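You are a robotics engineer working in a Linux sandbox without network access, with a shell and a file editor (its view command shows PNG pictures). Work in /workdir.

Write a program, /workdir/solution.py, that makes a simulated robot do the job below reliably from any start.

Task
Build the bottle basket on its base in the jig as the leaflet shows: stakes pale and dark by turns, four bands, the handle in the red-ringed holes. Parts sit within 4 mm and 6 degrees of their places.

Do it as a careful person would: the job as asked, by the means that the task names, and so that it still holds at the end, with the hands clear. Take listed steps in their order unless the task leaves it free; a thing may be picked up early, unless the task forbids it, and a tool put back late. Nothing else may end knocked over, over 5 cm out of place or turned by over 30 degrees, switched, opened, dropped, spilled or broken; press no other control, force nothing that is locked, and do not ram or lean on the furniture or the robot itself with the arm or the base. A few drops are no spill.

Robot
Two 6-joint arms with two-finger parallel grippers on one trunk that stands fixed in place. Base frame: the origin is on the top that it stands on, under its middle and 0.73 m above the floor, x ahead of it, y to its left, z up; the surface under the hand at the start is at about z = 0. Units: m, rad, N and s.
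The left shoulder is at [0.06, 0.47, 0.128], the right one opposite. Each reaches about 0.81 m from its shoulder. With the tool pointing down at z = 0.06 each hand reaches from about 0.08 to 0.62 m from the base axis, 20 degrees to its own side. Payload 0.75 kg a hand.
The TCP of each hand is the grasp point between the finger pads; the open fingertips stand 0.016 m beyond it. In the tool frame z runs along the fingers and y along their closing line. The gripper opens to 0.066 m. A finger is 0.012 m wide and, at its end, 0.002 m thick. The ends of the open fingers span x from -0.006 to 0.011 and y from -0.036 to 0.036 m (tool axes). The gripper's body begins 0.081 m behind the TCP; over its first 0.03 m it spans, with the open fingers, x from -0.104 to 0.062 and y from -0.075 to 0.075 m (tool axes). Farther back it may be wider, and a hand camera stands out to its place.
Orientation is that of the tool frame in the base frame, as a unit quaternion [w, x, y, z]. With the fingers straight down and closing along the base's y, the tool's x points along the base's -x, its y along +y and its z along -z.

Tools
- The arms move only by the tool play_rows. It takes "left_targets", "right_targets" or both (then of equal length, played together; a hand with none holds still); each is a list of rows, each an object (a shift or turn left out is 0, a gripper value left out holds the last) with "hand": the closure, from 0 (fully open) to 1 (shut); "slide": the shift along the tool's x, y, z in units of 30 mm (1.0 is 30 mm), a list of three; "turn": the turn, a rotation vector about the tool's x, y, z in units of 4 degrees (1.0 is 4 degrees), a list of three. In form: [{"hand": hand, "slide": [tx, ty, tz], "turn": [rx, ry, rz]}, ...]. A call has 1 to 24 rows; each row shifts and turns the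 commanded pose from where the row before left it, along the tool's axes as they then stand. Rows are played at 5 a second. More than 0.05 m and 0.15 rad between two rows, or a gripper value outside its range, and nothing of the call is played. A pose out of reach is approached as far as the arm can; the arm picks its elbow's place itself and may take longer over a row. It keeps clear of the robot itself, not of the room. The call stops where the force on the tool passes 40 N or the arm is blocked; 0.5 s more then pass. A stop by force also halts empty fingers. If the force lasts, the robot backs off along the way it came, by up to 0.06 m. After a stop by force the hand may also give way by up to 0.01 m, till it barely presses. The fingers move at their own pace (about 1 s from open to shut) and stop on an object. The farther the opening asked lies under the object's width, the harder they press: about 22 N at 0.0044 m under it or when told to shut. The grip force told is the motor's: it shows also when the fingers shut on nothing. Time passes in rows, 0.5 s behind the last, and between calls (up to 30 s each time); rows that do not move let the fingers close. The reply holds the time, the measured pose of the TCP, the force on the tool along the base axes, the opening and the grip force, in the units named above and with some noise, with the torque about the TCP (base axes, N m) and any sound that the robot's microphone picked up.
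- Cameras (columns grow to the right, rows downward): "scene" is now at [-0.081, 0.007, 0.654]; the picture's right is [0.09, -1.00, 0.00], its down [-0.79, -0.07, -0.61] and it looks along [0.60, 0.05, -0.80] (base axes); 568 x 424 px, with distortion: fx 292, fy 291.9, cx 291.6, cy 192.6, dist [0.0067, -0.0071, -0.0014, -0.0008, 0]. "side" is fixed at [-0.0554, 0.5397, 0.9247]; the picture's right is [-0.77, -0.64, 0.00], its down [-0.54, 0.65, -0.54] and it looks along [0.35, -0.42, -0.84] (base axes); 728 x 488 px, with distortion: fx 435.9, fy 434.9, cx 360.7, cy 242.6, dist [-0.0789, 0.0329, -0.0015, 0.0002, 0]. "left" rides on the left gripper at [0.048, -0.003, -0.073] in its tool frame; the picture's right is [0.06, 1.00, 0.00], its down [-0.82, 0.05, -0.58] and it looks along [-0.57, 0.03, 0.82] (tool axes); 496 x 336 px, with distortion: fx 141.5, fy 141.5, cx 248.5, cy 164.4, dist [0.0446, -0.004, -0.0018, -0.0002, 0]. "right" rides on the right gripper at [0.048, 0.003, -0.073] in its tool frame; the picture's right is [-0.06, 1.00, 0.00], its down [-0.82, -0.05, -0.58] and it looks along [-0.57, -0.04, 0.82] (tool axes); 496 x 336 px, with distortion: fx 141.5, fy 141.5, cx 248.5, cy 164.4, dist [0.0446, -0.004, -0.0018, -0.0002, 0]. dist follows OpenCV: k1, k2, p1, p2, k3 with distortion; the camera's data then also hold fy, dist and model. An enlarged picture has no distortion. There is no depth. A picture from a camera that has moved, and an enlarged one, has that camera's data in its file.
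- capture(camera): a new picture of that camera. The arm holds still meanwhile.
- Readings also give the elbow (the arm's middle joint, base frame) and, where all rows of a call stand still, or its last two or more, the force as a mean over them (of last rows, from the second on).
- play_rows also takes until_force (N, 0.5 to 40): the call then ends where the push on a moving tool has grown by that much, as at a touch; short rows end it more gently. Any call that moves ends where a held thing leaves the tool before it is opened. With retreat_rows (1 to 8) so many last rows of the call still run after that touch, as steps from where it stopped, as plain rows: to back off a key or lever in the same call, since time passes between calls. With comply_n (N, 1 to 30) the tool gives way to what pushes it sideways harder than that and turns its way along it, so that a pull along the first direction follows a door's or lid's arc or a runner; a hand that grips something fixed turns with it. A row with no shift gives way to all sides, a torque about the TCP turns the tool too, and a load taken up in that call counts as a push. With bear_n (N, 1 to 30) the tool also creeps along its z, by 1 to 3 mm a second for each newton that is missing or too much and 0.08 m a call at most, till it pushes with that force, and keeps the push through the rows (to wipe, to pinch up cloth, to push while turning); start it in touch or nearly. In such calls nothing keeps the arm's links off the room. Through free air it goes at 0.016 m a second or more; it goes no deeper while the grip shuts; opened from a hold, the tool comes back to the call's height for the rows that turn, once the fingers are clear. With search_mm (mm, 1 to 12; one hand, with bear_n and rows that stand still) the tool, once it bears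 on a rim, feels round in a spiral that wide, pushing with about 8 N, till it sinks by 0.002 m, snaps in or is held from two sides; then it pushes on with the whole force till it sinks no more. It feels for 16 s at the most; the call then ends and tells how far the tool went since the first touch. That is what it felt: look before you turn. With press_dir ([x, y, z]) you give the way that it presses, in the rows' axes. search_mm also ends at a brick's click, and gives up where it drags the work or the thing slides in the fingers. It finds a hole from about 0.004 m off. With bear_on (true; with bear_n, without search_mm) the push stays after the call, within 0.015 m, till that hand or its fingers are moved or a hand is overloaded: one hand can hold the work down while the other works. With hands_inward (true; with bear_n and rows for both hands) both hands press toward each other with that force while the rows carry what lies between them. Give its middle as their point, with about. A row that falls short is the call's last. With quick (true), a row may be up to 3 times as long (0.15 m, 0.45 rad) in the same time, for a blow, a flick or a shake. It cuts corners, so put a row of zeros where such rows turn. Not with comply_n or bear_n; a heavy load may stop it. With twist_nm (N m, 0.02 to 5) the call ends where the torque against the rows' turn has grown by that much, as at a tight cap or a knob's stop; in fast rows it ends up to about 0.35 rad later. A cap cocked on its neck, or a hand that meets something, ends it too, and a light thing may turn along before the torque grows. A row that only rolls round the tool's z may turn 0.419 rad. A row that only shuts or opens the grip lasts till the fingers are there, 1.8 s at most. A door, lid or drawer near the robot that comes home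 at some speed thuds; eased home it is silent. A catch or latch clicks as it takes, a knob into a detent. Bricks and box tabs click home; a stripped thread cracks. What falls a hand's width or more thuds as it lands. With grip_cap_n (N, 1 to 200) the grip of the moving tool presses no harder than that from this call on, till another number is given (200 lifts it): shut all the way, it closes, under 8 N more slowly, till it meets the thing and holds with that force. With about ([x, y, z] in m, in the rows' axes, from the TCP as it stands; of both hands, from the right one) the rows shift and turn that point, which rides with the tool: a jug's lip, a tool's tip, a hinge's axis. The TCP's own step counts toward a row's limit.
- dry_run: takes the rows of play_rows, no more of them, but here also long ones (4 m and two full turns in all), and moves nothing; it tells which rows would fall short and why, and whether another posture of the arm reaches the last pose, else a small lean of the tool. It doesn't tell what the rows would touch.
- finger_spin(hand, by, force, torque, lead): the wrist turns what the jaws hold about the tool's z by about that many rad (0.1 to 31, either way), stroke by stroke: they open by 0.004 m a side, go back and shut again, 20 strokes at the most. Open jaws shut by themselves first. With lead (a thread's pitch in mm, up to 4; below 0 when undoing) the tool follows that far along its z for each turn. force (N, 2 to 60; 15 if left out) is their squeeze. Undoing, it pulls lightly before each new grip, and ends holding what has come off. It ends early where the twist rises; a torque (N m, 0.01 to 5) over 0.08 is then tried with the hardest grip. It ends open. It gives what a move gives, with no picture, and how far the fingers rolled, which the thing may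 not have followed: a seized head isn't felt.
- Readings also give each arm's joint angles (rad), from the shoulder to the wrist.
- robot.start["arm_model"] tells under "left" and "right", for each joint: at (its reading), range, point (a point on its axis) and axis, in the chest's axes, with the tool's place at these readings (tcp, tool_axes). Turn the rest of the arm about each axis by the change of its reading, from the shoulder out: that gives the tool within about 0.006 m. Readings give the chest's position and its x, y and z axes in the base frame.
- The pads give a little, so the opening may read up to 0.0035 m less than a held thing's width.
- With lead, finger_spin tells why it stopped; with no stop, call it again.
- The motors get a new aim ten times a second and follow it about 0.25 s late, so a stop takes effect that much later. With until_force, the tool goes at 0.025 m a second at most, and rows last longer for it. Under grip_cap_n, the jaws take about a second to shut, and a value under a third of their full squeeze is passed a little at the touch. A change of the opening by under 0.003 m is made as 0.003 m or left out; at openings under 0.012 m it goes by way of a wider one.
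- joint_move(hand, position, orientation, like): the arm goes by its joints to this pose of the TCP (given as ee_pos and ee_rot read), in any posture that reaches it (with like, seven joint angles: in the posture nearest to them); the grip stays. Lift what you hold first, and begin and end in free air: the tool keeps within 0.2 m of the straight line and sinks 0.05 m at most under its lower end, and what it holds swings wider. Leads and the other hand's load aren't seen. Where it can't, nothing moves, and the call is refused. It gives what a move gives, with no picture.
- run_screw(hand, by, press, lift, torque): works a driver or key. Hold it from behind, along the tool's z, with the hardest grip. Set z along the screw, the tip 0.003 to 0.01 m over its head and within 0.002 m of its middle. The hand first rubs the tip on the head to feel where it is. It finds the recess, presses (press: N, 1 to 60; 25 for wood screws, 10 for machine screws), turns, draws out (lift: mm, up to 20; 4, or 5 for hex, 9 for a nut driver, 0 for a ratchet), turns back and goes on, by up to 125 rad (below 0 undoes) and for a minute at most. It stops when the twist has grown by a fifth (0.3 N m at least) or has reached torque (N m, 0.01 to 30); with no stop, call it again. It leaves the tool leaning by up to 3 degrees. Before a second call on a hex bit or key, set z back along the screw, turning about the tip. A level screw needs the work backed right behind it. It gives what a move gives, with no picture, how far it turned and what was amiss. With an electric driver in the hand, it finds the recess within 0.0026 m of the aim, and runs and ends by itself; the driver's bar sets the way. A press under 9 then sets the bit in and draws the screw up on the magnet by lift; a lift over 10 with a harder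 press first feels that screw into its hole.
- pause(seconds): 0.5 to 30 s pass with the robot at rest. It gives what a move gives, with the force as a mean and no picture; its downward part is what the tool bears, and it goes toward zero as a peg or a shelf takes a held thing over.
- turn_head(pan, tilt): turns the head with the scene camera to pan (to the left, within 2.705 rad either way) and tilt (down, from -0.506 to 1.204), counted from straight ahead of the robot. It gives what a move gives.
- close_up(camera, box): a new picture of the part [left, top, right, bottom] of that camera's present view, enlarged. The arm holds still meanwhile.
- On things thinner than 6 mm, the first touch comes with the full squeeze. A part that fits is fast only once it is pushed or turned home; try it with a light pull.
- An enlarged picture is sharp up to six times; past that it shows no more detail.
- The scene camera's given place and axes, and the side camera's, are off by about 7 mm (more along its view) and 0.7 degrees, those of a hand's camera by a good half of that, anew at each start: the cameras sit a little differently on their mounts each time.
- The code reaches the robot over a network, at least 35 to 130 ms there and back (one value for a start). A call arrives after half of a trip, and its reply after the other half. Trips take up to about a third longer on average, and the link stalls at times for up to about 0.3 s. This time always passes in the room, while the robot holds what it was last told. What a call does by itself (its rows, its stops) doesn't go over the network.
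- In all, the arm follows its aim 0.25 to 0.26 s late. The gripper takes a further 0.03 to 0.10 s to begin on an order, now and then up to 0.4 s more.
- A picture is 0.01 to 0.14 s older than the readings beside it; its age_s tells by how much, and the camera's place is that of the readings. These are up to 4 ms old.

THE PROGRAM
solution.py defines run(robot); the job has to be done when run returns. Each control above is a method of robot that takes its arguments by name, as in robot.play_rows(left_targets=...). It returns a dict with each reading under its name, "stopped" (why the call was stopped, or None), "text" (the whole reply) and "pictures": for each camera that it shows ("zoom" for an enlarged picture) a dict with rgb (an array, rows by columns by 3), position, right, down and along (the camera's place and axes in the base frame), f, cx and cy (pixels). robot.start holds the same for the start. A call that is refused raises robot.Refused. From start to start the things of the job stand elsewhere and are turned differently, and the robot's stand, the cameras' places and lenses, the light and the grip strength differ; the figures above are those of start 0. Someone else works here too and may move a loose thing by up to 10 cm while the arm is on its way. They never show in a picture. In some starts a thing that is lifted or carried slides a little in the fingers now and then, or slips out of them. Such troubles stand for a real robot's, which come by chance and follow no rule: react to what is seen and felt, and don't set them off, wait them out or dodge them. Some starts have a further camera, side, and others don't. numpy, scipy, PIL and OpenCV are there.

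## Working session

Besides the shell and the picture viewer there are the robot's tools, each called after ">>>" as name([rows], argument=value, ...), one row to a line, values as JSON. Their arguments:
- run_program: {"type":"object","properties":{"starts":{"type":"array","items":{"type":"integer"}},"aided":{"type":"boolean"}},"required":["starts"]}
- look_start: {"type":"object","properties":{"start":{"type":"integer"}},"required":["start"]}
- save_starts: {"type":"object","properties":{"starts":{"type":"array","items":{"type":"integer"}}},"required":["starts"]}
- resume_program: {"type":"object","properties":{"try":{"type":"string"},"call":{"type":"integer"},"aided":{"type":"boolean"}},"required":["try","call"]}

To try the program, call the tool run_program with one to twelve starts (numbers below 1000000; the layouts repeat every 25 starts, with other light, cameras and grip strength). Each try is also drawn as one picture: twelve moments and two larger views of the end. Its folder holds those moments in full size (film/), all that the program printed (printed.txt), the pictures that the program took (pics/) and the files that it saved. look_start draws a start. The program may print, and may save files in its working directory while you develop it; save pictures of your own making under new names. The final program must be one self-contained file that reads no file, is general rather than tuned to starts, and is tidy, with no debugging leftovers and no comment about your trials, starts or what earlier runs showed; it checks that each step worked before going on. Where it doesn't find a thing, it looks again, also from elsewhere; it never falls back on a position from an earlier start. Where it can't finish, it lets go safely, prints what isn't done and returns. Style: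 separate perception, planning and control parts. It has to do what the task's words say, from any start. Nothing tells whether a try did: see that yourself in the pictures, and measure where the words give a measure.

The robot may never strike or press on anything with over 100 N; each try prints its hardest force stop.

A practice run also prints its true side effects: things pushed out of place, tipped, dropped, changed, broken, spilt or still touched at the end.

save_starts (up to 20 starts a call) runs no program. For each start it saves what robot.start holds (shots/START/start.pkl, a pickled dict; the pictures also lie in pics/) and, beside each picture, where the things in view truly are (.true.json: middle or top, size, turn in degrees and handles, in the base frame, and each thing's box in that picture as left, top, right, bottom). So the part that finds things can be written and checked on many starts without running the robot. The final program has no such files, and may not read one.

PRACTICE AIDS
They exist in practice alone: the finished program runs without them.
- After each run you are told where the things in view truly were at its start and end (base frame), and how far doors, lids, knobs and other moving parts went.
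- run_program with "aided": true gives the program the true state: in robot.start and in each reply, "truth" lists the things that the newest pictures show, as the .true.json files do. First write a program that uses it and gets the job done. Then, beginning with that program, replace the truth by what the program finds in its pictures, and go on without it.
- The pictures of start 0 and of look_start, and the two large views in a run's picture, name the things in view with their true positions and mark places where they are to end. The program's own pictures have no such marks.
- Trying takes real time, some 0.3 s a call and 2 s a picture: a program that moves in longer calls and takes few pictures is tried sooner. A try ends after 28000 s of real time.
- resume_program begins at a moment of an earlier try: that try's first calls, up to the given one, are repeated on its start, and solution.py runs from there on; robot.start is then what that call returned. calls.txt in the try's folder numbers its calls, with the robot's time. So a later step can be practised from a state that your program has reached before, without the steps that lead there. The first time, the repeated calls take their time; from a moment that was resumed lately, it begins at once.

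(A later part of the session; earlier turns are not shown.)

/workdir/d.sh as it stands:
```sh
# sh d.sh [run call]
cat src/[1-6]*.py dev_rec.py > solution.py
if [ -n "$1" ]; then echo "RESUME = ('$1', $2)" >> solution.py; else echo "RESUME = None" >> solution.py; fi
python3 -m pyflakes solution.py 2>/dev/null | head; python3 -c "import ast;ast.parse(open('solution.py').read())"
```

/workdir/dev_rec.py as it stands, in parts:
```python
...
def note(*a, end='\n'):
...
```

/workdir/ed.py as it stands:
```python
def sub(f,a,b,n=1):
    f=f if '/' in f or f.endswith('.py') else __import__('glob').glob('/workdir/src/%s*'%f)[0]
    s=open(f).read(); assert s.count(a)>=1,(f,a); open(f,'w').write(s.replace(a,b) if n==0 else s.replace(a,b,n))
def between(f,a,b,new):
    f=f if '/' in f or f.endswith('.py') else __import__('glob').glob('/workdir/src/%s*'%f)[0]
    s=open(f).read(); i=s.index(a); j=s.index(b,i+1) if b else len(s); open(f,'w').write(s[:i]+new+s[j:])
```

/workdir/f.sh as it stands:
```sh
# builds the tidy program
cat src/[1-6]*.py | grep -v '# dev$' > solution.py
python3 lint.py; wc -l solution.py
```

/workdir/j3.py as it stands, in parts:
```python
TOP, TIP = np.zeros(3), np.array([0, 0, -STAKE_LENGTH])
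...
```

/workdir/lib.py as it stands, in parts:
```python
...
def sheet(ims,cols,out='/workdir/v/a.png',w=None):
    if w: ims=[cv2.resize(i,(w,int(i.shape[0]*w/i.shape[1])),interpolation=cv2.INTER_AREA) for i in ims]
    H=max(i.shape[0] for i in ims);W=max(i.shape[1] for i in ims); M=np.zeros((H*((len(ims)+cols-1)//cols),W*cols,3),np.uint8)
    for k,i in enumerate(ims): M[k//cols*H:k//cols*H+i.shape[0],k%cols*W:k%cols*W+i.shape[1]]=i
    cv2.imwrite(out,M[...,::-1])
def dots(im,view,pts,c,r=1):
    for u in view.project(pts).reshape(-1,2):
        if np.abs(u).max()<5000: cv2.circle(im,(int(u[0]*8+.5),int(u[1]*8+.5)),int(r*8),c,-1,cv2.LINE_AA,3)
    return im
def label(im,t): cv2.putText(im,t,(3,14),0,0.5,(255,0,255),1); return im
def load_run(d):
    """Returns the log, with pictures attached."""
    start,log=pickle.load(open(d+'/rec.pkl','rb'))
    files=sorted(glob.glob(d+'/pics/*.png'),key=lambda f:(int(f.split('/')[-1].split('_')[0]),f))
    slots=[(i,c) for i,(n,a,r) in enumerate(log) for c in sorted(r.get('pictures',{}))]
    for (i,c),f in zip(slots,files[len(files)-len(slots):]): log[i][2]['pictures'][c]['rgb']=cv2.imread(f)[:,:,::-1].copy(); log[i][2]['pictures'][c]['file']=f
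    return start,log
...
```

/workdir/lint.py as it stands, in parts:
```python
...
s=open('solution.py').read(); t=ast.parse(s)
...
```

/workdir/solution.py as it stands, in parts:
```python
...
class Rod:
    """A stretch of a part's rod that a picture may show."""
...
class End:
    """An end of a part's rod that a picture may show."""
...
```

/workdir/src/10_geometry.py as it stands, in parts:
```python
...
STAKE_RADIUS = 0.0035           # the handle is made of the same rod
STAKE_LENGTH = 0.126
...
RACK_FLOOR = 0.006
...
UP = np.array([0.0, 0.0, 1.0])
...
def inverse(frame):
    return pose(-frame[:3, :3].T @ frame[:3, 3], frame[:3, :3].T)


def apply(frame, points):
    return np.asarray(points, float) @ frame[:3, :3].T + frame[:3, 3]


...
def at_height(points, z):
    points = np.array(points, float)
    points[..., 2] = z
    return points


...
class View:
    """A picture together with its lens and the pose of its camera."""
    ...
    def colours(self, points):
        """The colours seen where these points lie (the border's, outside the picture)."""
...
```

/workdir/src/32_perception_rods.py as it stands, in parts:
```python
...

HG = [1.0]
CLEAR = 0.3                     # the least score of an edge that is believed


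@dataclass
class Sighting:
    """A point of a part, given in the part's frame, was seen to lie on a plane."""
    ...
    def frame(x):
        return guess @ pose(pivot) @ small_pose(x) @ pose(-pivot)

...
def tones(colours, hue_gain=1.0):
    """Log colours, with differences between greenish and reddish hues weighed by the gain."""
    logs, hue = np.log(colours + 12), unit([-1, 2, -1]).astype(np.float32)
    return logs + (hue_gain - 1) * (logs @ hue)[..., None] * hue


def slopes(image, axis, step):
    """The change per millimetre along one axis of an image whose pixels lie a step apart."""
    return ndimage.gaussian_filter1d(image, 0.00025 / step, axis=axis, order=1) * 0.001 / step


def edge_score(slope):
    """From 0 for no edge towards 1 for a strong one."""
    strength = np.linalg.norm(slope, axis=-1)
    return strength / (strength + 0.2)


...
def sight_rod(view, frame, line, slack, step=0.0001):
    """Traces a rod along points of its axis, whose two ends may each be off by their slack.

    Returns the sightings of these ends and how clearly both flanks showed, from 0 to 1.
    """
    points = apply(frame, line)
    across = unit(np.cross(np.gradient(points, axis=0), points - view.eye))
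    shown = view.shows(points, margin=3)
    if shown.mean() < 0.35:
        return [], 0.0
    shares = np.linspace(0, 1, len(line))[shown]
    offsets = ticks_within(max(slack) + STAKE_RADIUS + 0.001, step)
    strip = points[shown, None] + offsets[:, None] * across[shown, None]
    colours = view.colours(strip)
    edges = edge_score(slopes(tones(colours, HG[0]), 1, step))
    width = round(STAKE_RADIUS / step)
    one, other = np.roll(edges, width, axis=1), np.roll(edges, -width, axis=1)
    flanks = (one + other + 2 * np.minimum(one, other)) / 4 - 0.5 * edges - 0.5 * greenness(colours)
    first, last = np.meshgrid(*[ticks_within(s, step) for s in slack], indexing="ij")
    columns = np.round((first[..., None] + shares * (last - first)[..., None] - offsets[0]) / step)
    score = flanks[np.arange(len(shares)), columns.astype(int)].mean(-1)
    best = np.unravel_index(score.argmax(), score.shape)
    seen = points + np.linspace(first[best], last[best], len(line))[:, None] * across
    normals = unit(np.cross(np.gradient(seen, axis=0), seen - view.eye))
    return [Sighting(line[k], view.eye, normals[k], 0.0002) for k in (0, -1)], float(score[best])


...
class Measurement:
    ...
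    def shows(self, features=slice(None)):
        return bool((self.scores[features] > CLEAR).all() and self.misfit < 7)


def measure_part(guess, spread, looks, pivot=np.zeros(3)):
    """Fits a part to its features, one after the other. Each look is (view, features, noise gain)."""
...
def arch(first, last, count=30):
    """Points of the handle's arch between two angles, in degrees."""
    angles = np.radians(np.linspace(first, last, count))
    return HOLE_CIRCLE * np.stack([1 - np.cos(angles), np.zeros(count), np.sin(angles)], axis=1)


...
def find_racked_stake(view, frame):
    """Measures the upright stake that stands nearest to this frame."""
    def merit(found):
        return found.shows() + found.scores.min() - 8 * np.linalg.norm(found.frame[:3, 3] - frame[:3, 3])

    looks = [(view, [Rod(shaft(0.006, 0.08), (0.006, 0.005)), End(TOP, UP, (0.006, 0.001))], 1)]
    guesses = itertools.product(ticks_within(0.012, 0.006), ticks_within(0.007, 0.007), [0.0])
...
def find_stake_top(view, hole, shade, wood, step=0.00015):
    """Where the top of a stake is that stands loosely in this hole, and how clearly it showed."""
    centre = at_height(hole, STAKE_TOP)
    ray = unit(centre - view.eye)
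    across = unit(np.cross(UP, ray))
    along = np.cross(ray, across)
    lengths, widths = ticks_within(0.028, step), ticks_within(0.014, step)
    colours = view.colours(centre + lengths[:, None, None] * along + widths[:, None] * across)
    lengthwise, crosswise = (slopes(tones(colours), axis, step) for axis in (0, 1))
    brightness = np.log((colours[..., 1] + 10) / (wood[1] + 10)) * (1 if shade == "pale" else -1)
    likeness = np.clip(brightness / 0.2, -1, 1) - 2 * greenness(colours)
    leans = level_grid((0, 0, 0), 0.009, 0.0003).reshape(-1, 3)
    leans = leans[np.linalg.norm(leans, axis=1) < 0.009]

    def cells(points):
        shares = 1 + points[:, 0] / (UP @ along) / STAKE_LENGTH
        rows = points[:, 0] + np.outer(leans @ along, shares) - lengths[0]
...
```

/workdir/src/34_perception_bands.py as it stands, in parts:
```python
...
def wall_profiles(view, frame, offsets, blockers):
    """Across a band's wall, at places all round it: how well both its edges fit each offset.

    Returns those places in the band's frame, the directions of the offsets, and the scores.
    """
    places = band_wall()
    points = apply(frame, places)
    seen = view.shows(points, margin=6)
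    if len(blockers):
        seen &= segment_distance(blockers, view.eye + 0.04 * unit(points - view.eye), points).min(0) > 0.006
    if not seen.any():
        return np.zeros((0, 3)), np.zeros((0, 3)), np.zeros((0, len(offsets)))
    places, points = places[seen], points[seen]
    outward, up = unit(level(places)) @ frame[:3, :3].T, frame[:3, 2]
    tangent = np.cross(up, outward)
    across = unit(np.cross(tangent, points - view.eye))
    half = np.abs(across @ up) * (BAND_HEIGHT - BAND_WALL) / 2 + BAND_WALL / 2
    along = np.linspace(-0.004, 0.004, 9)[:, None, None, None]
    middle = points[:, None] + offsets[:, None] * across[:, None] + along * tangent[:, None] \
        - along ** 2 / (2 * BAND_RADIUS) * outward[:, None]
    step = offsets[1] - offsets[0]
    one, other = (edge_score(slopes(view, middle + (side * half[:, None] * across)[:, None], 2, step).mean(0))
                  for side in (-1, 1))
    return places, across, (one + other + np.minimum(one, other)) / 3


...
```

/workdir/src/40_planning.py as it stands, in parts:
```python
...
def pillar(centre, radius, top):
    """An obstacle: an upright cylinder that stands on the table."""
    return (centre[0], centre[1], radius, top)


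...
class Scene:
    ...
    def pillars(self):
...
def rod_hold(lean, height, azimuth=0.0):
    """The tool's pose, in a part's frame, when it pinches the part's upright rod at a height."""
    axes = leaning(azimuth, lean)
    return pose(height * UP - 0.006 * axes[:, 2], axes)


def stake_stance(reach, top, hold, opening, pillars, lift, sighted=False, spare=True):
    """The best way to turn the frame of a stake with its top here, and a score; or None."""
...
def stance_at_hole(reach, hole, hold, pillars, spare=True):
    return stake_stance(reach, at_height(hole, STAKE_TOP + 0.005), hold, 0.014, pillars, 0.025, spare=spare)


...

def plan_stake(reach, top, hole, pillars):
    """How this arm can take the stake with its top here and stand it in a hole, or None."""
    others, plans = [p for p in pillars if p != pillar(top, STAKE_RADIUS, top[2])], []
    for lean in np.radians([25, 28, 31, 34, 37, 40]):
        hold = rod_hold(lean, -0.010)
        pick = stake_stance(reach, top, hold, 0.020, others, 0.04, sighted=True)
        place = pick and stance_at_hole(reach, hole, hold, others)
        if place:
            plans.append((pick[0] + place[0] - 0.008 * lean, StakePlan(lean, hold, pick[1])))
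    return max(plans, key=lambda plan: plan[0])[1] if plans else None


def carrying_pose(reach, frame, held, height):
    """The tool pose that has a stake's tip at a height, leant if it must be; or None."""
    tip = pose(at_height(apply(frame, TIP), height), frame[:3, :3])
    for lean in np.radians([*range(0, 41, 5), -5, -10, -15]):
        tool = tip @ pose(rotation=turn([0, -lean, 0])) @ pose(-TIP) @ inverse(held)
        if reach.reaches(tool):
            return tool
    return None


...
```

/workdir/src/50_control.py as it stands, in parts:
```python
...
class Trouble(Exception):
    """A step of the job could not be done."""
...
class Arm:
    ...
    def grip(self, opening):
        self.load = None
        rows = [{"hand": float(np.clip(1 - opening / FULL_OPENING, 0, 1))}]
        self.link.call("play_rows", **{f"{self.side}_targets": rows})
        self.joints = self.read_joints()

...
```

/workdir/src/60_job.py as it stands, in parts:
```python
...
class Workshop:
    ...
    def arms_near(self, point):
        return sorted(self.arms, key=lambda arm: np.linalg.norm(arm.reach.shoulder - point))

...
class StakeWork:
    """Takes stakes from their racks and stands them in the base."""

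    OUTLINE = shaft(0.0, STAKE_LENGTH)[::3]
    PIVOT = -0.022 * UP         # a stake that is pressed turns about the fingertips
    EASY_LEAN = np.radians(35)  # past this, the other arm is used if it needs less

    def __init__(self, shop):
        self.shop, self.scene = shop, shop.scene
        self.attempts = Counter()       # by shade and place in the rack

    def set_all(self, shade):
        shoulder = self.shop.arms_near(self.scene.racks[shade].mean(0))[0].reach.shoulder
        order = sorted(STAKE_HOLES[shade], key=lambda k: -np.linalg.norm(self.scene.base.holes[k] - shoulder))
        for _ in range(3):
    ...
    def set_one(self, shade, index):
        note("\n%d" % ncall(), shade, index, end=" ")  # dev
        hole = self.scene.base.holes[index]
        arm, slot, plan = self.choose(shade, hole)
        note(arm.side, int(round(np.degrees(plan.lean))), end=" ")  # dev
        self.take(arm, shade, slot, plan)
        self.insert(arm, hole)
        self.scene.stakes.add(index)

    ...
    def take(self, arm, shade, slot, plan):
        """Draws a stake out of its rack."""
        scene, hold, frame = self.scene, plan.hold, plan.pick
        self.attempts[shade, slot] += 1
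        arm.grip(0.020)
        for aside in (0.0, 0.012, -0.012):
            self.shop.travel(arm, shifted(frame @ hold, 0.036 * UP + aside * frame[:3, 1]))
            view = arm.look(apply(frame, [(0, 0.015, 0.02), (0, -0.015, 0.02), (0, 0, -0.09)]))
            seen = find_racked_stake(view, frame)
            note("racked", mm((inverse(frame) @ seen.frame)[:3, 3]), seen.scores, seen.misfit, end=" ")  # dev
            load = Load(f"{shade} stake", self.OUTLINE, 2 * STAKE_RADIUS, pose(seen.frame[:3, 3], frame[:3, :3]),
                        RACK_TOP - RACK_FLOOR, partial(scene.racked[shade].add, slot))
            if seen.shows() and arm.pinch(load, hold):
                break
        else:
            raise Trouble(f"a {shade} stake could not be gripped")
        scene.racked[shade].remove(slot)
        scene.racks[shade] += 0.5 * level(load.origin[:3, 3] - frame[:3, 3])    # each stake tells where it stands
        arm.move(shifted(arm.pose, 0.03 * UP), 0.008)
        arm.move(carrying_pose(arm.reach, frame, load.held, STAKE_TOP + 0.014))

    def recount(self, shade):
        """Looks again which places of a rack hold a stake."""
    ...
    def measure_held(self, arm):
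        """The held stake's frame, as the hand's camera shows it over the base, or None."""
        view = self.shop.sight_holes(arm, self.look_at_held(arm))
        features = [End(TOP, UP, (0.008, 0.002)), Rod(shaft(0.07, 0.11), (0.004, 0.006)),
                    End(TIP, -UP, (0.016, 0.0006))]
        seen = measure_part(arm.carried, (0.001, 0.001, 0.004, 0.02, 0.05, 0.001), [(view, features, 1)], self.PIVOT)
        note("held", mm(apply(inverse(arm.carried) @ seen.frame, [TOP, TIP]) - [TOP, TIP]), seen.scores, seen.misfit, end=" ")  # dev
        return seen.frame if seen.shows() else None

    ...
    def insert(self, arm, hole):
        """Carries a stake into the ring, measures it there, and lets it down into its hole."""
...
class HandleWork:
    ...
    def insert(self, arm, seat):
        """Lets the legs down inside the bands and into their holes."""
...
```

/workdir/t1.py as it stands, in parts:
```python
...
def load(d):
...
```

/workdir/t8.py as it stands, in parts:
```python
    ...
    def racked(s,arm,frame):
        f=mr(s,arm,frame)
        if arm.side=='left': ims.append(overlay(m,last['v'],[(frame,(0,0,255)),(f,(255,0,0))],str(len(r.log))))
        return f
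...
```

```bash
cd /workdir && python3 - <<'E'
from ed import *
sub('34','''    one, other = (edge_score(slopes(view, middle + (side * half[:, None] * across)[:, None], 2, step).mean(0))
                  for side in (-1, 1))
''','''    rims = (tones(view.colours(middle + (side * half[:, None] * across)[:, None])) for side in (-1, 1))
    one, other = (edge_score(slopes(rim, 2, step).mean(0)) for rim in rims)
''')
E
cat > q60.py <<'E'
import pickle,numpy as np
np.set_printoptions(precision=2,suppress=True,linewidth=170)
R=pickle.load(open('/tmp/rk0.pkl','rb'))+pickle.load(open('/tmp/rk1.pkl','rb')); R.sort(key=lambda r:r[:2])
for key in ((1,1),(3,3)):
  for w in (8,20,30):
    print('---',key,w); margins=[]
    for d,n,off,sc,C in R:
        c=C[key]; ok=lambda s,m:(s>0.3).all() and m<7
        mer=[ok(s,m)+s.min()-w*np.linalg.norm(o) for s,m,o in c]; b=int(np.argmax(mer))
        if not ok(*c[b][:2]):
            if sc.min()>0.3: print(d,n,'LOST',c[b][0])
            continue
        riv=[k for k in range(len(c)) if ok(*c[k][:2]) and np.linalg.norm(c[k][2]-c[b][2])>0.0025]
        mg=mer[b]-max([mer[k] for k in riv],default=0)
        if np.linalg.norm(c[b][2]-off)>0.0015 or mg<0.08:
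            r=max(riv,key=lambda k:mer[k]) if riv else b
            print(d,n,'old',off*1e3,'new',c[b][2]*1e3,c[b][0],'%.1f'%c[b][1],'margin %.2f'%mg,'rival',c[r][2]*1e3,c[r][0],'%.1f'%c[r][1])
E
python3 q60.py
```

```text
--- (1, 1) 8
038_start60 84 old [ 0.38 -0.27  0.53] new [ 0.38 -0.27  0.53] [0.66 0.61] 1.7 margin 0.06 rival [ 3.31 -0.09 -0.73] [0.65 0.58] 2.4
038_start63 84 old [0.96 0.17 0.09] new [0.96 0.17 0.09] [0.73 0.68] 0.3 margin 0.06 rival [ 3.38  0.22 -0.86] [0.68 0.65] 2.4
041_start22 312 old [ 0.47  7.82 -0.35] new [ 0.47  7.82 -0.35] [0.46 0.42] 1.5 margin 0.01 rival [-0.45  1.72  0.06] [0.39 0.36] 2.8
041_start22 520 old [ 2.53  2.67 -0.29] new [ 2.53  2.67 -0.29] [0.34 0.35] 4.8 margin 0.05 rival [ 8.98 -5.43  0.99] [0.35 0.42] 4.8
041_start47 311 old [-1.53  1.64 -0.48] new [-1.53  1.64 -0.48] [0.38 0.47] 2.6 margin 0.00 rival [-3.8   8.11  0.16] [0.45 0.43] 0.9
041_start47 442 old [ 3.71 -0.2  -0.24] new [ 3.71 -0.2  -0.24] [0.43 0.52] 0.7 margin 0.04 rival [ 1.31 -0.06  0.77] [0.37 0.53] 2.1
041_start72 495 old [-5.92  1.82  0.02] new [-5.92  1.82  0.02] [0.45 0.41] 1.9 margin 0.05 rival [-10.     2.03   0.23] [0.39 0.4 ] 2.1
041_start97 348 old [ 3.52  0.32 -0.22] new [ 3.52  0.32 -0.22] [0.45 0.5 ] 1.5 margin 0.04 rival [1.2  0.14 0.72] [0.39 0.52] 2.0
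--- (1, 1) 20
041_start22 312 old [ 0.47  7.82 -0.35] new [-0.45  1.72  0.06] [0.39 0.36] 2.8 margin 0.06 rival [ 0.47  7.82 -0.35] [0.46 0.42] 1.5
041_start47 442 old [ 3.71 -0.2  -0.24] new [ 2.61 -0.17  0.28] [0.42 0.54] 0.8 margin 0.04 rival [ 4.96 -0.07 -0.73] [0.42 0.48] 2.1
041_start72 290 old [-0.44  8.49  0.02] new [-0.44  8.49  0.02] [0.49 0.47] 1.7 margin 0.00 rival [-0.45  1.85  0.02] [0.45 0.33] 2.0
041_start97 348 old [ 3.52  0.32 -0.22] new [ 3.52  0.32 -0.22] [0.45 0.5 ] 1.5 margin 0.01 rival [1.2  0.14 0.72] [0.39 0.52] 2.0
--- (1, 1) 30
041_start22 312 old [ 0.47  7.82 -0.35] new [-0.45  1.72  0.06] [0.39 0.36] 2.8 margin 0.12 rival [ 0.47  7.82 -0.35] [0.46 0.42] 1.5
041_start47 442 old [ 3.71 -0.2  -0.24] new [ 2.61 -0.17  0.28] [0.42 0.54] 0.8 margin 0.07 rival [ 4.96 -0.07 -0.73] [0.42 0.48] 2.1
041_start72 290 old [-0.44  8.49  0.02] new [-0.45  1.85  0.02] [0.45 0.33] 2.0 margin 0.06 rival [-0.44  8.49  0.02] [0.49 0.47] 1.7
041_start97 348 old [ 3.52  0.32 -0.22] new [1.2  0.14 0.72] [0.39 0.52] 2.0 margin 0.01 rival [ 3.52  0.32 -0.22] [0.45 0.5 ] 1.5
--- (3, 3) 8
038_start51 334 old [ 1.03 -0.51 -0.37] new [ 0.55 -0.58  0.04] [0.44 0.65] 0.3 margin 0.06 rival [ 3.4  -0.38 -0.64] [0.4  0.41] 2.6
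038_start60 84 old [ 0.38 -0.27  0.53] new [ 0.38 -0.27  0.53] [0.65 0.61] 1.7 margin 0.07 rival [ 3.31 -0.02 -0.73] [0.64 0.56] 2.3
041_start22 312 old [ 0.47  7.82 -0.35] new [-0.38  1.7   0.11] [0.4  0.38] 3.0 margin 0.00 rival [ 0.47  7.82 -0.35] [0.45 0.42] 1.5
041_start22 520 old [ 2.53  2.67 -0.29] new [ 2.54  2.64 -0.3 ] [0.34 0.35] 4.8 margin 0.04 rival [ 8.98 -5.43  0.99] [0.35 0.43] 4.8
041_start47 311 old [-1.53  1.64 -0.48] new [-1.53  1.64 -0.48] [0.39 0.48] 2.6 margin 0.01 rival [-3.8   8.11  0.16] [0.45 0.44] 0.9
041_start47 442 old [ 3.71 -0.2  -0.24] new [ 2.61 -0.17  0.28] [0.43 0.56] 0.8 margin 0.03 rival [ 4.96 -0.22 -0.74] [0.42 0.49] 2.0
041_start72 495 old [-5.92  1.82  0.02] new [-5.92  1.82  0.02] [0.46 0.42] 1.9 margin 0.06 rival [-10.     2.03   0.23] [0.39 0.41] 2.1
041_start97 348 old [ 3.52  0.32 -0.22] new [ 3.54  0.25 -0.23] [0.45 0.51] 1.3 margin 0.03 rival [1.2  0.1  0.73] [0.4  0.53] 2.0
--- (3, 3) 20
041_start22 312 old [ 0.47  7.82 -0.35] new [-0.38  1.7   0.11] [0.4  0.38] 3.0 margin 0.05 rival [-2.89  2.67  0.18] [0.37 0.37] 1.5
041_start47 442 old [ 3.71 -0.2  -0.24] new [ 2.61 -0.17  0.28] [0.43 0.56] 0.8 margin 0.06 rival [ 4.96 -0.22 -0.74] [0.42 0.49] 2.0
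041_start72 290 old [-0.44  8.49  0.02] new [-0.44  8.49  0.02] [0.48 0.48] 1.7 margin 0.01 rival [-0.45  1.85  0.02] [0.45 0.33] 2.0
--- (3, 3) 30
041_start22 312 old [ 0.47  7.82 -0.35] new [-0.38  1.7   0.11] [0.4  0.38] 3.0 margin 0.07 rival [-2.89  2.67  0.18] [0.37 0.37] 1.5
041_start47 442 old [ 3.71 -0.2  -0.24] new [ 2.61 -0.17  0.28] [0.43 0.56] 0.8 margin 0.08 rival [ 4.96 -0.22 -0.74] [0.42 0.49] 2.0
041_start72 290 old [-0.44  8.49  0.02] new [-0.45  1.85  0.02] [0.45 0.33] 2.0 margin 0.06 rival [-0.44  8.49  0.02] [0.48 0.48] 1.7
041_start72 495 old [-5.92  1.82  0.02] new [-5.92  1.82  0.02] [0.46 0.42] 1.9 margin 0.08 rival [ 5.05  2.07 -0.06] [0.47 0.32] 2.2
041_start97 348 old [ 3.52  0.32 -0.22] new [1.2  0.1  0.73] [0.4  0.53] 2.0 margin 0.02 rival [ 3.54  0.25 -0.23] [0.45 0.51] 1.3
```

```bash
cd /workdir && cat > e10.py <<'E'
from ed import *
sub('32','HG = [1.0]\n','')
sub('32','tones(colours, HG[0])','tones(colours)')
sub('32','''    def merit(found):
        return found.shows() + found.scores.min() - 8 * np.linalg.norm(found.frame[:3, 3] - frame[:3, 3])
''','''    def merit(found):
        offset = apply(inverse(frame) @ found.frame, TOP)       # far aside, the gap between two stakes may look like one
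        return found.shows() + found.scores.min() - np.linalg.norm(offset * (8, 45, 8))
''')
sub('60','''                    End(TIP, -UP, (0.016, 0.0006))]
''','''                    End(TIP, -UP, (0.016, 0.0006), hue_gain=4)]     # in shade, a pale tip is as dark as the base
''')
between('40','@dataclass\nclass StakePlan','def carrying_pose(','''def plan_stake(reach, top, hole, pillars):
    """A hold that suits both the rack and the hole, and the stake's frame at the rack; or None.

    The less the hand leans, the better its camera sees the stake's tip.
    """
    others, plans = [p for p in pillars if p != pillar(top, STAKE_RADIUS, top[2])], []
    for lean in np.radians([25, 28, 31, 34, 37, 40]):
        hold = rod_hold(lean, -0.010)
        pick = stake_stance(reach, top, hold, 0.020, others, 0.04, sighted=True)
        place = pick and stance_at_hole(reach, hole, hold, others)
        if place:
            plans.append((pick[0] + place[0] - 0.008 * lean, hold, pick[1]))
    return max(plans, key=lambda plan: plan[0])[1:] if plans else None


''')
sub('60','''    EASY_LEAN = np.radians(35)  # past this, the other arm is used if it needs less
''','')
between('60','        arm, slot, plan = self.choose(shade, hole)','        arm.grip(0.020)\n','''        arm, slot, hold, frame = self.choose(shade, hole)
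        note(arm.side, int(round(np.degrees(np.arcsin(hold[0, 2])))), end=" ")  # dev
        self.take(arm, shade, slot, hold, frame)
        self.insert(arm, hole)
        self.scene.stakes.add(index)

    def choose(self, shade, hole):
        """An arm that can serve a hole, its nearest place in the rack, the hold, and the stake's frame."""
        scene, feet = self.scene, self.scene.racks[shade]
        if not scene.racked[shade]:
            self.recount(shade)
        for arm in self.shop.arms_near(feet.mean(0)):
            slot = min(scene.racked[shade],
                       key=lambda k: (self.attempts[shade, k], np.linalg.norm(feet[k] - arm.reach.shoulder)))
            plan = plan_stake(arm.reach, at_height(feet[slot], RACK_FLOOR + STAKE_LENGTH), hole, scene.pillars())
            if plan is not None:
                return (arm, slot, *plan)
        raise Trouble("a stake or its hole is out of reach")

    def take(self, arm, shade, slot, hold, frame):
        """Draws a stake out of its rack."""
        scene = self.scene
        self.attempts[shade, slot] += 1
''')
E
python3 e10.py; sh f.sh; python3 - <<'E'
import pickle,numpy as np
np.set_printoptions(precision=2,suppress=True,linewidth=170)
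R=pickle.load(open('/tmp/rk0.pkl','rb'))+pickle.load(open('/tmp/rk1.pkl','rb')); R.sort(key=lambda r:r[:2])
ys=[]
for d,n,off,sc,C in R:
    c=C[1,1]; ok=lambda s,m:(s>0.3).all() and m<7
    mer=[ok(s,m)+s.min()-np.linalg.norm(o*(8,45,8)) for s,m,o in c]; b=int(np.argmax(mer))
    if not ok(*c[b][:2]): continue
    ys.append(c[b][2][1])
    riv=[k for k in range(len(c)) if ok(*c[k][:2]) and abs(c[k][2]-c[b][2])[1]>0.0015]
    mg=mer[b]-max([mer[k] for k in riv],default=0)
    if np.linalg.norm(c[b][2]-off)>0.001 or mg<0.3: print(d,n,'old',off*1e3,'new',c[b][2]*1e3,c[b][0],'margin %.2f'%mg)
print(len(ys),np.sort(np.abs(ys))[-12:]*1e3)
E
sh d.sh
```

```text
unused: ['run']
undefined: []
763 121 offset = apply(inverse(frame) @ found.frame, TOP)       # fa
2163 solution.py
038_start51 393 old [ 0.05  0.78 -0.27] new [-0.26 -0.18 -0.01] [0.4  0.54] margin 1.39
041_start22 312 old [ 0.47  7.82 -0.35] new [-0.45  1.72  0.06] [0.39 0.36] margin 0.21
041_start22 520 old [ 2.53  2.67 -0.29] new [ 2.53  2.67 -0.29] [0.34 0.35] margin 0.12
041_start22 556 old [ 5.53  0.52 -0.04] new [ 5.53  0.52 -0.04] [0.4  0.58] margin 0.28
041_start47 311 old [-1.53  1.64 -0.48] new [-1.53  1.64 -0.48] [0.38 0.47] margin 0.24
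041_start72 290 old [-0.44  8.49  0.02] new [-0.45  1.85  0.02] [0.45 0.33] margin 0.16
227 [2.86 2.93 2.95 2.96 3.   3.   3.03 3.09 3.1  3.3  4.8  9.51]
```

>>> run_program(starts=[22,47,72,97], aided=true)

```text
start 22: the program ran to its end; ended at 997 s after 908 calls; force stops 0; side effects: none; picture: runs/042_start22/film.png
truly, at the start (base frame, m): pale stake middle [0.4, 0.161, 0.069], turned -90.0 degrees; pale stake middle [0.44, 0.161, 0.069], turned -90.0 degrees; pale stake middle [0.4, 0.127, 0.069], turned -90.0 degrees; pale stake middle [0.44, 0.127, 0.069], turned -90.0 degrees; pale stake middle [0.4, 0.093, 0.069], turned -90.0 degrees; pale stake middle [0.441, 0.092, 0.069], turned -90.0 degrees; pale stake middle [0.399, 0.058, 0.069], turned -90.0 degrees; pale stake middle [0.44, 0.059, 0.069], turned -90.0 degrees; dark stake middle [0.4, -0.241, 0.069], turned -90.0 degrees; dark stake middle [0.44, -0.241, 0.069], turned -90.0 degrees; dark stake middle [0.4, -0.275, 0.069], turned -90.0 degrees; dark stake middle [0.44, -0.275, 0.069], turned -90.0 degrees; dark stake middle [0.4, -0.309, 0.069], turned -90.0 degrees; dark stake middle [0.44, -0.309, 0.069], turned -90.0 degrees; black woven band middle [0.166, -0.256, 0.012], turned -106.0 degrees; striped woven band middle [0.37, 0.291, 0.012], turned 3.0 degrees
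truly, at the end (base frame, m): pale stake middle [0.408, -0.112, 0.073], turned -89.0 degrees; pale stake middle [0.406, -0.067, 0.073], turned -106.0 degrees; pale stake middle [0.331, -0.141, 0.073], turned -67.0 degrees; pale stake middle [0.377, -0.037, 0.073], turned -105.0 degrees; pale stake middle [0.303, -0.112, 0.073], turned -92.0 degrees; pale stake middle [0.301, -0.068, 0.073], turned -70.0 degrees; pale stake middle [0.377, -0.144, 0.073], turned -115.0 degrees; pale stake middle [0.333, -0.036, 0.073], turned -145.0 degrees; dark stake middle [0.314, -0.049, 0.073], turned -71.0 degrees; dark stake middle [0.315, -0.131, 0.073], turned -77.0 degrees; dark stake middle [0.411, -0.088, 0.073], turned -57.0 degrees; dark stake middle [0.299, -0.09, 0.073], turned -55.0 degrees; dark stake middle [0.395, -0.051, 0.073], turned -23.0 degrees; dark stake middle [0.396, -0.131, 0.073], turned -86.0 degrees; black woven band middle [0.354, -0.091, 0.038], turned 119.0 degrees; striped woven band middle [0.356, -0.091, 0.062], turned 28.0 degrees
Trying again, because the handle is not seen in the basket.
Stopped because the handle is not seen in the basket. Not done: checking the handle.

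AGAIN=12 MISS=1 nudge=4 crown=1 TROUBLE=1 calls 908

start 47: the program ran to its end; ended at 1090 s after 1018 calls; force stops 0; side effects: none; picture: runs/042_start47/film.png
truly, at the start (base frame, m): pale stake middle [0.4, 0.161, 0.069], turned -90.0 degrees; pale stake middle [0.44, 0.161, 0.069], turned -90.0 degrees; pale stake middle [0.4, 0.127, 0.069], turned -90.0 degrees; pale stake middle [0.44, 0.127, 0.069], turned -90.0 degrees; pale stake middle [0.4, 0.093, 0.069], turned -90.0 degrees; pale stake middle [0.441, 0.092, 0.069], turned -90.0 degrees; pale stake middle [0.399, 0.058, 0.069], turned -90.0 degrees; pale stake middle [0.44, 0.059, 0.069], turned -90.0 degrees; dark stake middle [0.4, -0.241, 0.069], turned -90.0 degrees; dark stake middle [0.44, -0.241, 0.069], turned -90.0 degrees; dark stake middle [0.4, -0.275, 0.069], turned -90.0 degrees; dark stake middle [0.44, -0.275, 0.069], turned -90.0 degrees; dark stake middle [0.4, -0.309, 0.069], turned -90.0 degrees; dark stake middle [0.44, -0.309, 0.069], turned -90.0 degrees; black woven band middle [0.166, -0.256, 0.012], turned -106.0 degrees; striped woven band middle [0.37, 0.291, 0.012], turned 3.0 degrees
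truly, at the end (base frame, m): pale stake middle [0.407, -0.108, 0.073], turned -97.0 degrees; pale stake middle [0.407, -0.067, 0.073], turned -107.0 degrees; pale stake middle [0.333, -0.141, 0.073], turned -97.0 degrees; pale stake middle [0.376, -0.038, 0.073], turned -98.0 degrees; pale stake middle [0.303, -0.111, 0.073], turned -86.0 degrees; pale stake middle [0.3, -0.068, 0.073], turned -79.0 degrees; pale stake middle [0.377, -0.143, 0.073], turned -88.0 degrees; pale stake middle [0.332, -0.036, 0.073], turned -107.0 degrees; dark stake middle [0.313, -0.049, 0.073], turned -72.0 degrees; dark stake middle [0.313, -0.129, 0.073], turned -66.0 degrees; dark stake middle [0.412, -0.089, 0.073], turned -61.0 degrees; dark stake middle [0.296, -0.09, 0.073], turned -49.0 degrees; dark stake middle [0.395, -0.049, 0.073], turned -25.0 degrees; dark stake middle [0.396, -0.13, 0.073], turned -74.0 degrees; black woven band middle [0.355, -0.09, 0.038], turned 122.0 degrees; striped woven band middle [0.355, -0.091, 0.062], turned 28.0 degrees
Trying again, because the handle is not seen in the basket.
Stopped because the handle is not seen in the basket. Not done: checking the handle.

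AGAIN=14 MISS=2 nudge=6 TROUBLE=1 calls 1018

start 72: the program ran to its end; ended at 1048 s after 941 calls; force stops 0; side effects: none; picture: runs/042_start72/film.png
truly, at the start (base frame, m): pale stake middle [0.4, 0.161, 0.069], turned -90.0 degrees; pale stake middle [0.44, 0.161, 0.069], turned -90.0 degrees; pale stake middle [0.4, 0.127, 0.069], turned -90.0 degrees; pale stake middle [0.44, 0.127, 0.069], turned -90.0 degrees; pale stake middle [0.4, 0.093, 0.069], turned -90.0 degrees; pale stake middle [0.441, 0.092, 0.069], turned -90.0 degrees; pale stake middle [0.399, 0.058, 0.069], turned -90.0 degrees; pale stake middle [0.44, 0.059, 0.069], turned -90.0 degrees; dark stake middle [0.4, -0.241, 0.069], turned -90.0 degrees; dark stake middle [0.44, -0.241, 0.069], turned -90.0 degrees; dark stake middle [0.4, -0.275, 0.069], turned -90.0 degrees; dark stake middle [0.44, -0.275, 0.069], turned -90.0 degrees; dark stake middle [0.4, -0.309, 0.069], turned -90.0 degrees; dark stake middle [0.44, -0.309, 0.069], turned -90.0 degrees; black woven band middle [0.166, -0.256, 0.012], turned -106.0 degrees; striped woven band middle [0.37, 0.292, 0.012], turned 3.0 degrees
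truly, at the end (base frame, m): pale stake middle [0.407, -0.11, 0.073], turned -73.0 degrees; pale stake middle [0.408, -0.067, 0.073], turned -105.0 degrees; pale stake middle [0.334, -0.141, 0.073], turned -67.0 degrees; pale stake middle [0.374, -0.037, 0.073], turned -103.0 degrees; pale stake middle [0.301, -0.112, 0.073], turned -91.0 degrees; pale stake middle [0.301, -0.067, 0.073], turned -78.0 degrees; pale stake middle [0.377, -0.144, 0.073], turned -97.0 degrees; pale stake middle [0.333, -0.036, 0.073], turned -110.0 degrees; dark stake middle [0.314, -0.049, 0.073], turned -72.0 degrees; dark stake middle [0.315, -0.13, 0.073], turned -79.0 degrees; dark stake middle [0.412, -0.088, 0.073], turned -59.0 degrees; dark stake middle [0.297, -0.09, 0.073], turned -50.0 degrees; dark stake middle [0.396, -0.049, 0.073], turned -54.0 degrees; dark stake middle [0.395, -0.129, 0.073], turned -87.0 degrees; black woven band middle [0.354, -0.092, 0.038], turned 120.0 degrees; striped woven band middle [0.355, -0.091, 0.062], turned 27.0 degrees
The basket is built.

AGAIN=13 nudge=5 crown=3 calls 941

start 97: the program ran to its end; ended at 1149 s after 995 calls; force stops 0; side effects: none; picture: runs/042_start97/film.png
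truly, at the start (base frame, m): pale stake middle [0.4, 0.161, 0.069], turned -90.0 degrees; pale stake middle [0.44, 0.161, 0.069], turned -90.0 degrees; pale stake middle [0.4, 0.127, 0.069], turned -90.0 degrees; pale stake middle [0.44, 0.127, 0.069], turned -90.0 degrees; pale stake middle [0.4, 0.093, 0.069], turned -90.0 degrees; pale stake middle [0.441, 0.092, 0.069], turned -90.0 degrees; pale stake middle [0.399, 0.058, 0.069], turned -90.0 degrees; pale stake middle [0.44, 0.059, 0.069], turned -90.0 degrees; dark stake middle [0.4, -0.241, 0.069], turned -90.0 degrees; dark stake middle [0.44, -0.241, 0.069], turned -90.0 degrees; dark stake middle [0.4, -0.275, 0.069], turned -90.0 degrees; dark stake middle [0.44, -0.275, 0.069], turned -90.0 degrees; dark stake middle [0.4, -0.309, 0.069], turned -90.0 degrees; dark stake middle [0.44, -0.309, 0.069], turned -90.0 degrees; black woven band middle [0.166, -0.256, 0.012], turned -106.0 degrees; striped woven band middle [0.37, 0.292, 0.012], turned 3.0 degrees
truly, at the end (base frame, m): pale stake middle [0.407, -0.108, 0.073], turned -67.0 degrees; pale stake middle [0.409, -0.067, 0.073], turned -104.0 degrees; pale stake middle [0.334, -0.141, 0.073], turned -97.0 degrees; pale stake middle [0.377, -0.036, 0.073], turned -101.0 degrees; pale stake middle [0.301, -0.112, 0.073], turned -91.0 degrees; pale stake middle [0.301, -0.068, 0.073], turned -78.0 degrees; pale stake middle [0.376, -0.141, 0.073], turned -89.0 degrees; pale stake middle [0.333, -0.036, 0.073], turned -105.0 degrees; dark stake middle [0.314, -0.049, 0.073], turned -75.0 degrees; dark stake middle [0.314, -0.128, 0.073], turned -64.0 degrees; dark stake middle [0.413, -0.09, 0.073], turned -84.0 degrees; dark stake middle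 [0.297, -0.09, 0.073], turned -60.0 degrees; dark stake middle [0.396, -0.048, 0.073], turned -53.0 degrees; dark stake middle [0.395, -0.129, 0.073], turned -89.0 degrees; black woven band middle [0.354, -0.091, 0.038], turned 142.0 degrees; striped woven band middle [0.355, -0.091, 0.062], turned 38.0 degrees
Trying again, because the red band was not gripped.
The basket is built.

AGAIN=13 MISS=1 nudge=5 TROUBLE=1 crown=2 calls 995
```

```bash
cd /workdir; for s in 22 47 72 97; do echo "== $s"; grep -E "^check|crown|top band" runs/042_start$s/notes.txt | cut -c1-200; grep -E "lean [0-9]" runs/042_start$s/notes.txt | cut -c1-40 >/dev/null; done; python3 - <<'E'
from lib import *
ims=[]
for s in (22,47,72,97):
    start,log=load_run('runs/042_start%d'%s)
    z=[i for i,l in enumerate(log) if l[0]=='close_up' and l[1]['camera']=='scene']
    i=z[-1] if s in(22,47) else z[-2]
    ims.append(label(log[i][2]['pictures']['zoom']['rgb'].copy(),'%d %d'%(s,i)))
sheet(ims,2,w=760)
E
```

```text
== 22
check [-0.3 -3.0 0.0 -0.3 -4.8 0.0] [0.62 0.64 0.49] 1.00
crown right
check [1.1 1.8 -0.3 1.2 2.0 -0.3] [0.61 0.21 0.25] 2.02
check [1.8 1.0 -0.4 1.8 1.1 -0.4] [0.63 0.22 0.24] 3.09
== 47
check [-2.1 7.6 -0.0 -2.1 1.5 -0.4] [0.65 0.20 0.30] 5.02
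check [0.3 2.3 -0.1 0.3 2.6 -0.1] [0.65 0.19 0.29] 0.58
== 72
check [-0.4 6.8 0.1 -0.4 9.4 0.1] [0.58 0.65 0.53] 1.81
crown right
check [-0.4 6.7 0.1 -0.4 9.4 0.1] [0.57 0.66 0.53] 1.74
crown right
check [-0.4 -5.6 0.0 -0.4 -8.5 -0.1] [0.64 0.69 0.54] 1.65
crown right
check [-0.5 -0.6 0.0 -0.5 -1.6 0.0] [0.65 0.68 0.53] 0.73
top band [0.4 -0.6]
== 97
check [-0.3 5.2 0.0 -0.3 6.0 0.0] [0.61 0.68 0.54] 0.99
crown right
check [-0.3 6.7 0.1 -0.3 8.9 0.0] [0.60 0.67 0.53] 1.56
crown right
check [-0.3 1.8 0.0 -0.3 1.2 0.0] [0.59 0.68 0.52] 0.62
top band [-0.5 -1.0]
```

View /workdir/v/a.png

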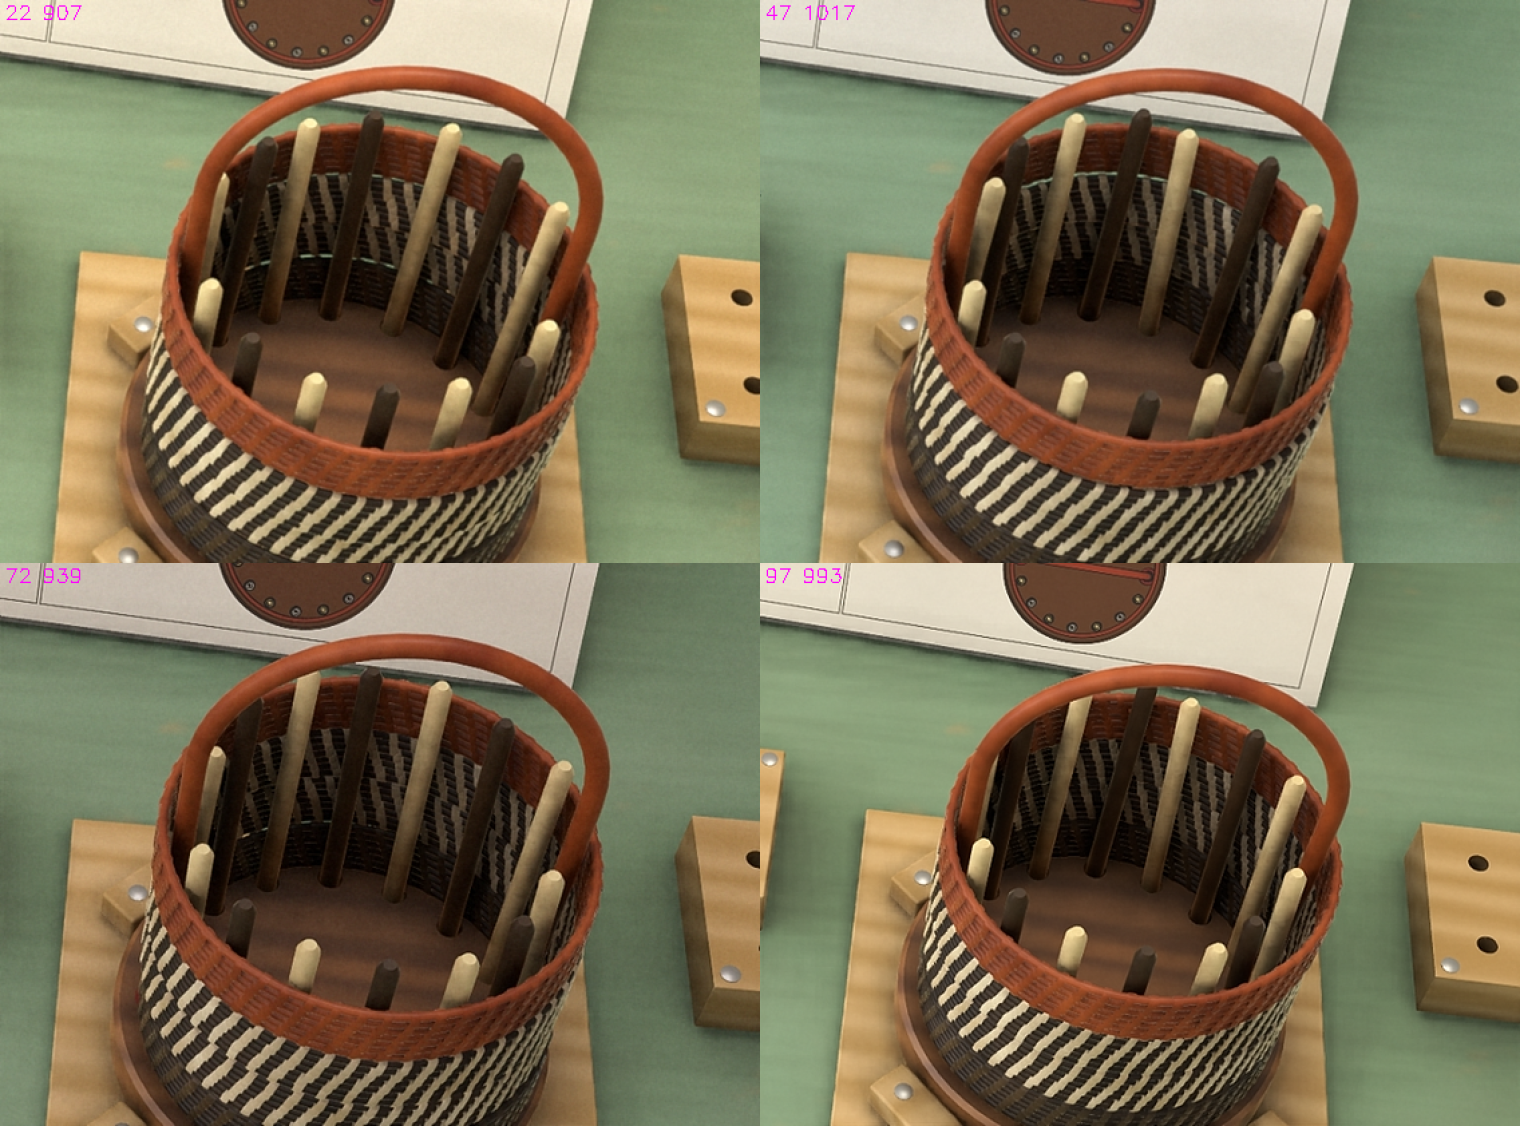

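```bash
cd /workdir && cat > q61.py <<'E'
import sys,pickle,io,contextlib,glob,numpy as np
from lib import *
# the checks of the seated handle: (name, picture, camera frame, seat)
out=[]
for d in sorted(glob.glob('runs/04[12]_*')+glob.glob('runs/03[68]_*')):
    S=pickle.load(open(d+'/states.pkl','rb'))['states']; ks=[k for k in sorted(S) if S[k]['left']==1]
    if not ks: continue
    st=S[ks[0]]; start,log=load_run(d)
    z=[i for i,l in enumerate(log) if i>=ks[0] and l[0]=='close_up' and l[1]['camera']=='scene']
    if 'top band' in open(d+'/notes.txt').read(): z=z[:-1]
    for i in z:
        v=View(log[i][2]['pictures']['zoom']); out.append((d[5:],i,v.picture,v.given@st['corr'],st['scene']['handle']))
pickle.dump(out,open('dump/seated.p','wb')); print(len(out))
ims=[]
for d,i,pic,vf,seat in out:
    if d in('042_start22','042_start47'):
        v=View(pic,vf); im=pic['rgb'].copy()
        f=[Rod(arch(65, 115), (0.012, 0.012))]
        s=measure_part(seat, (0.001, 0.008, 0.001, 0.05, 0.003, 0.003), [(v, f, 3)])
        dots(im,v,apply(seat,arch(0,180,25)),(0,255,255),1.5); dots(im,v,apply(s.frame,arch(0,180,25)),(0,0,255),1.5)
        ims.append(label(im[:230],'%s %d %.2f %.1f'%(d,i,s.scores[0],s.misfit)))
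sheet(ims,2,w=760)
E
python3 q61.py
```

```text
81
```

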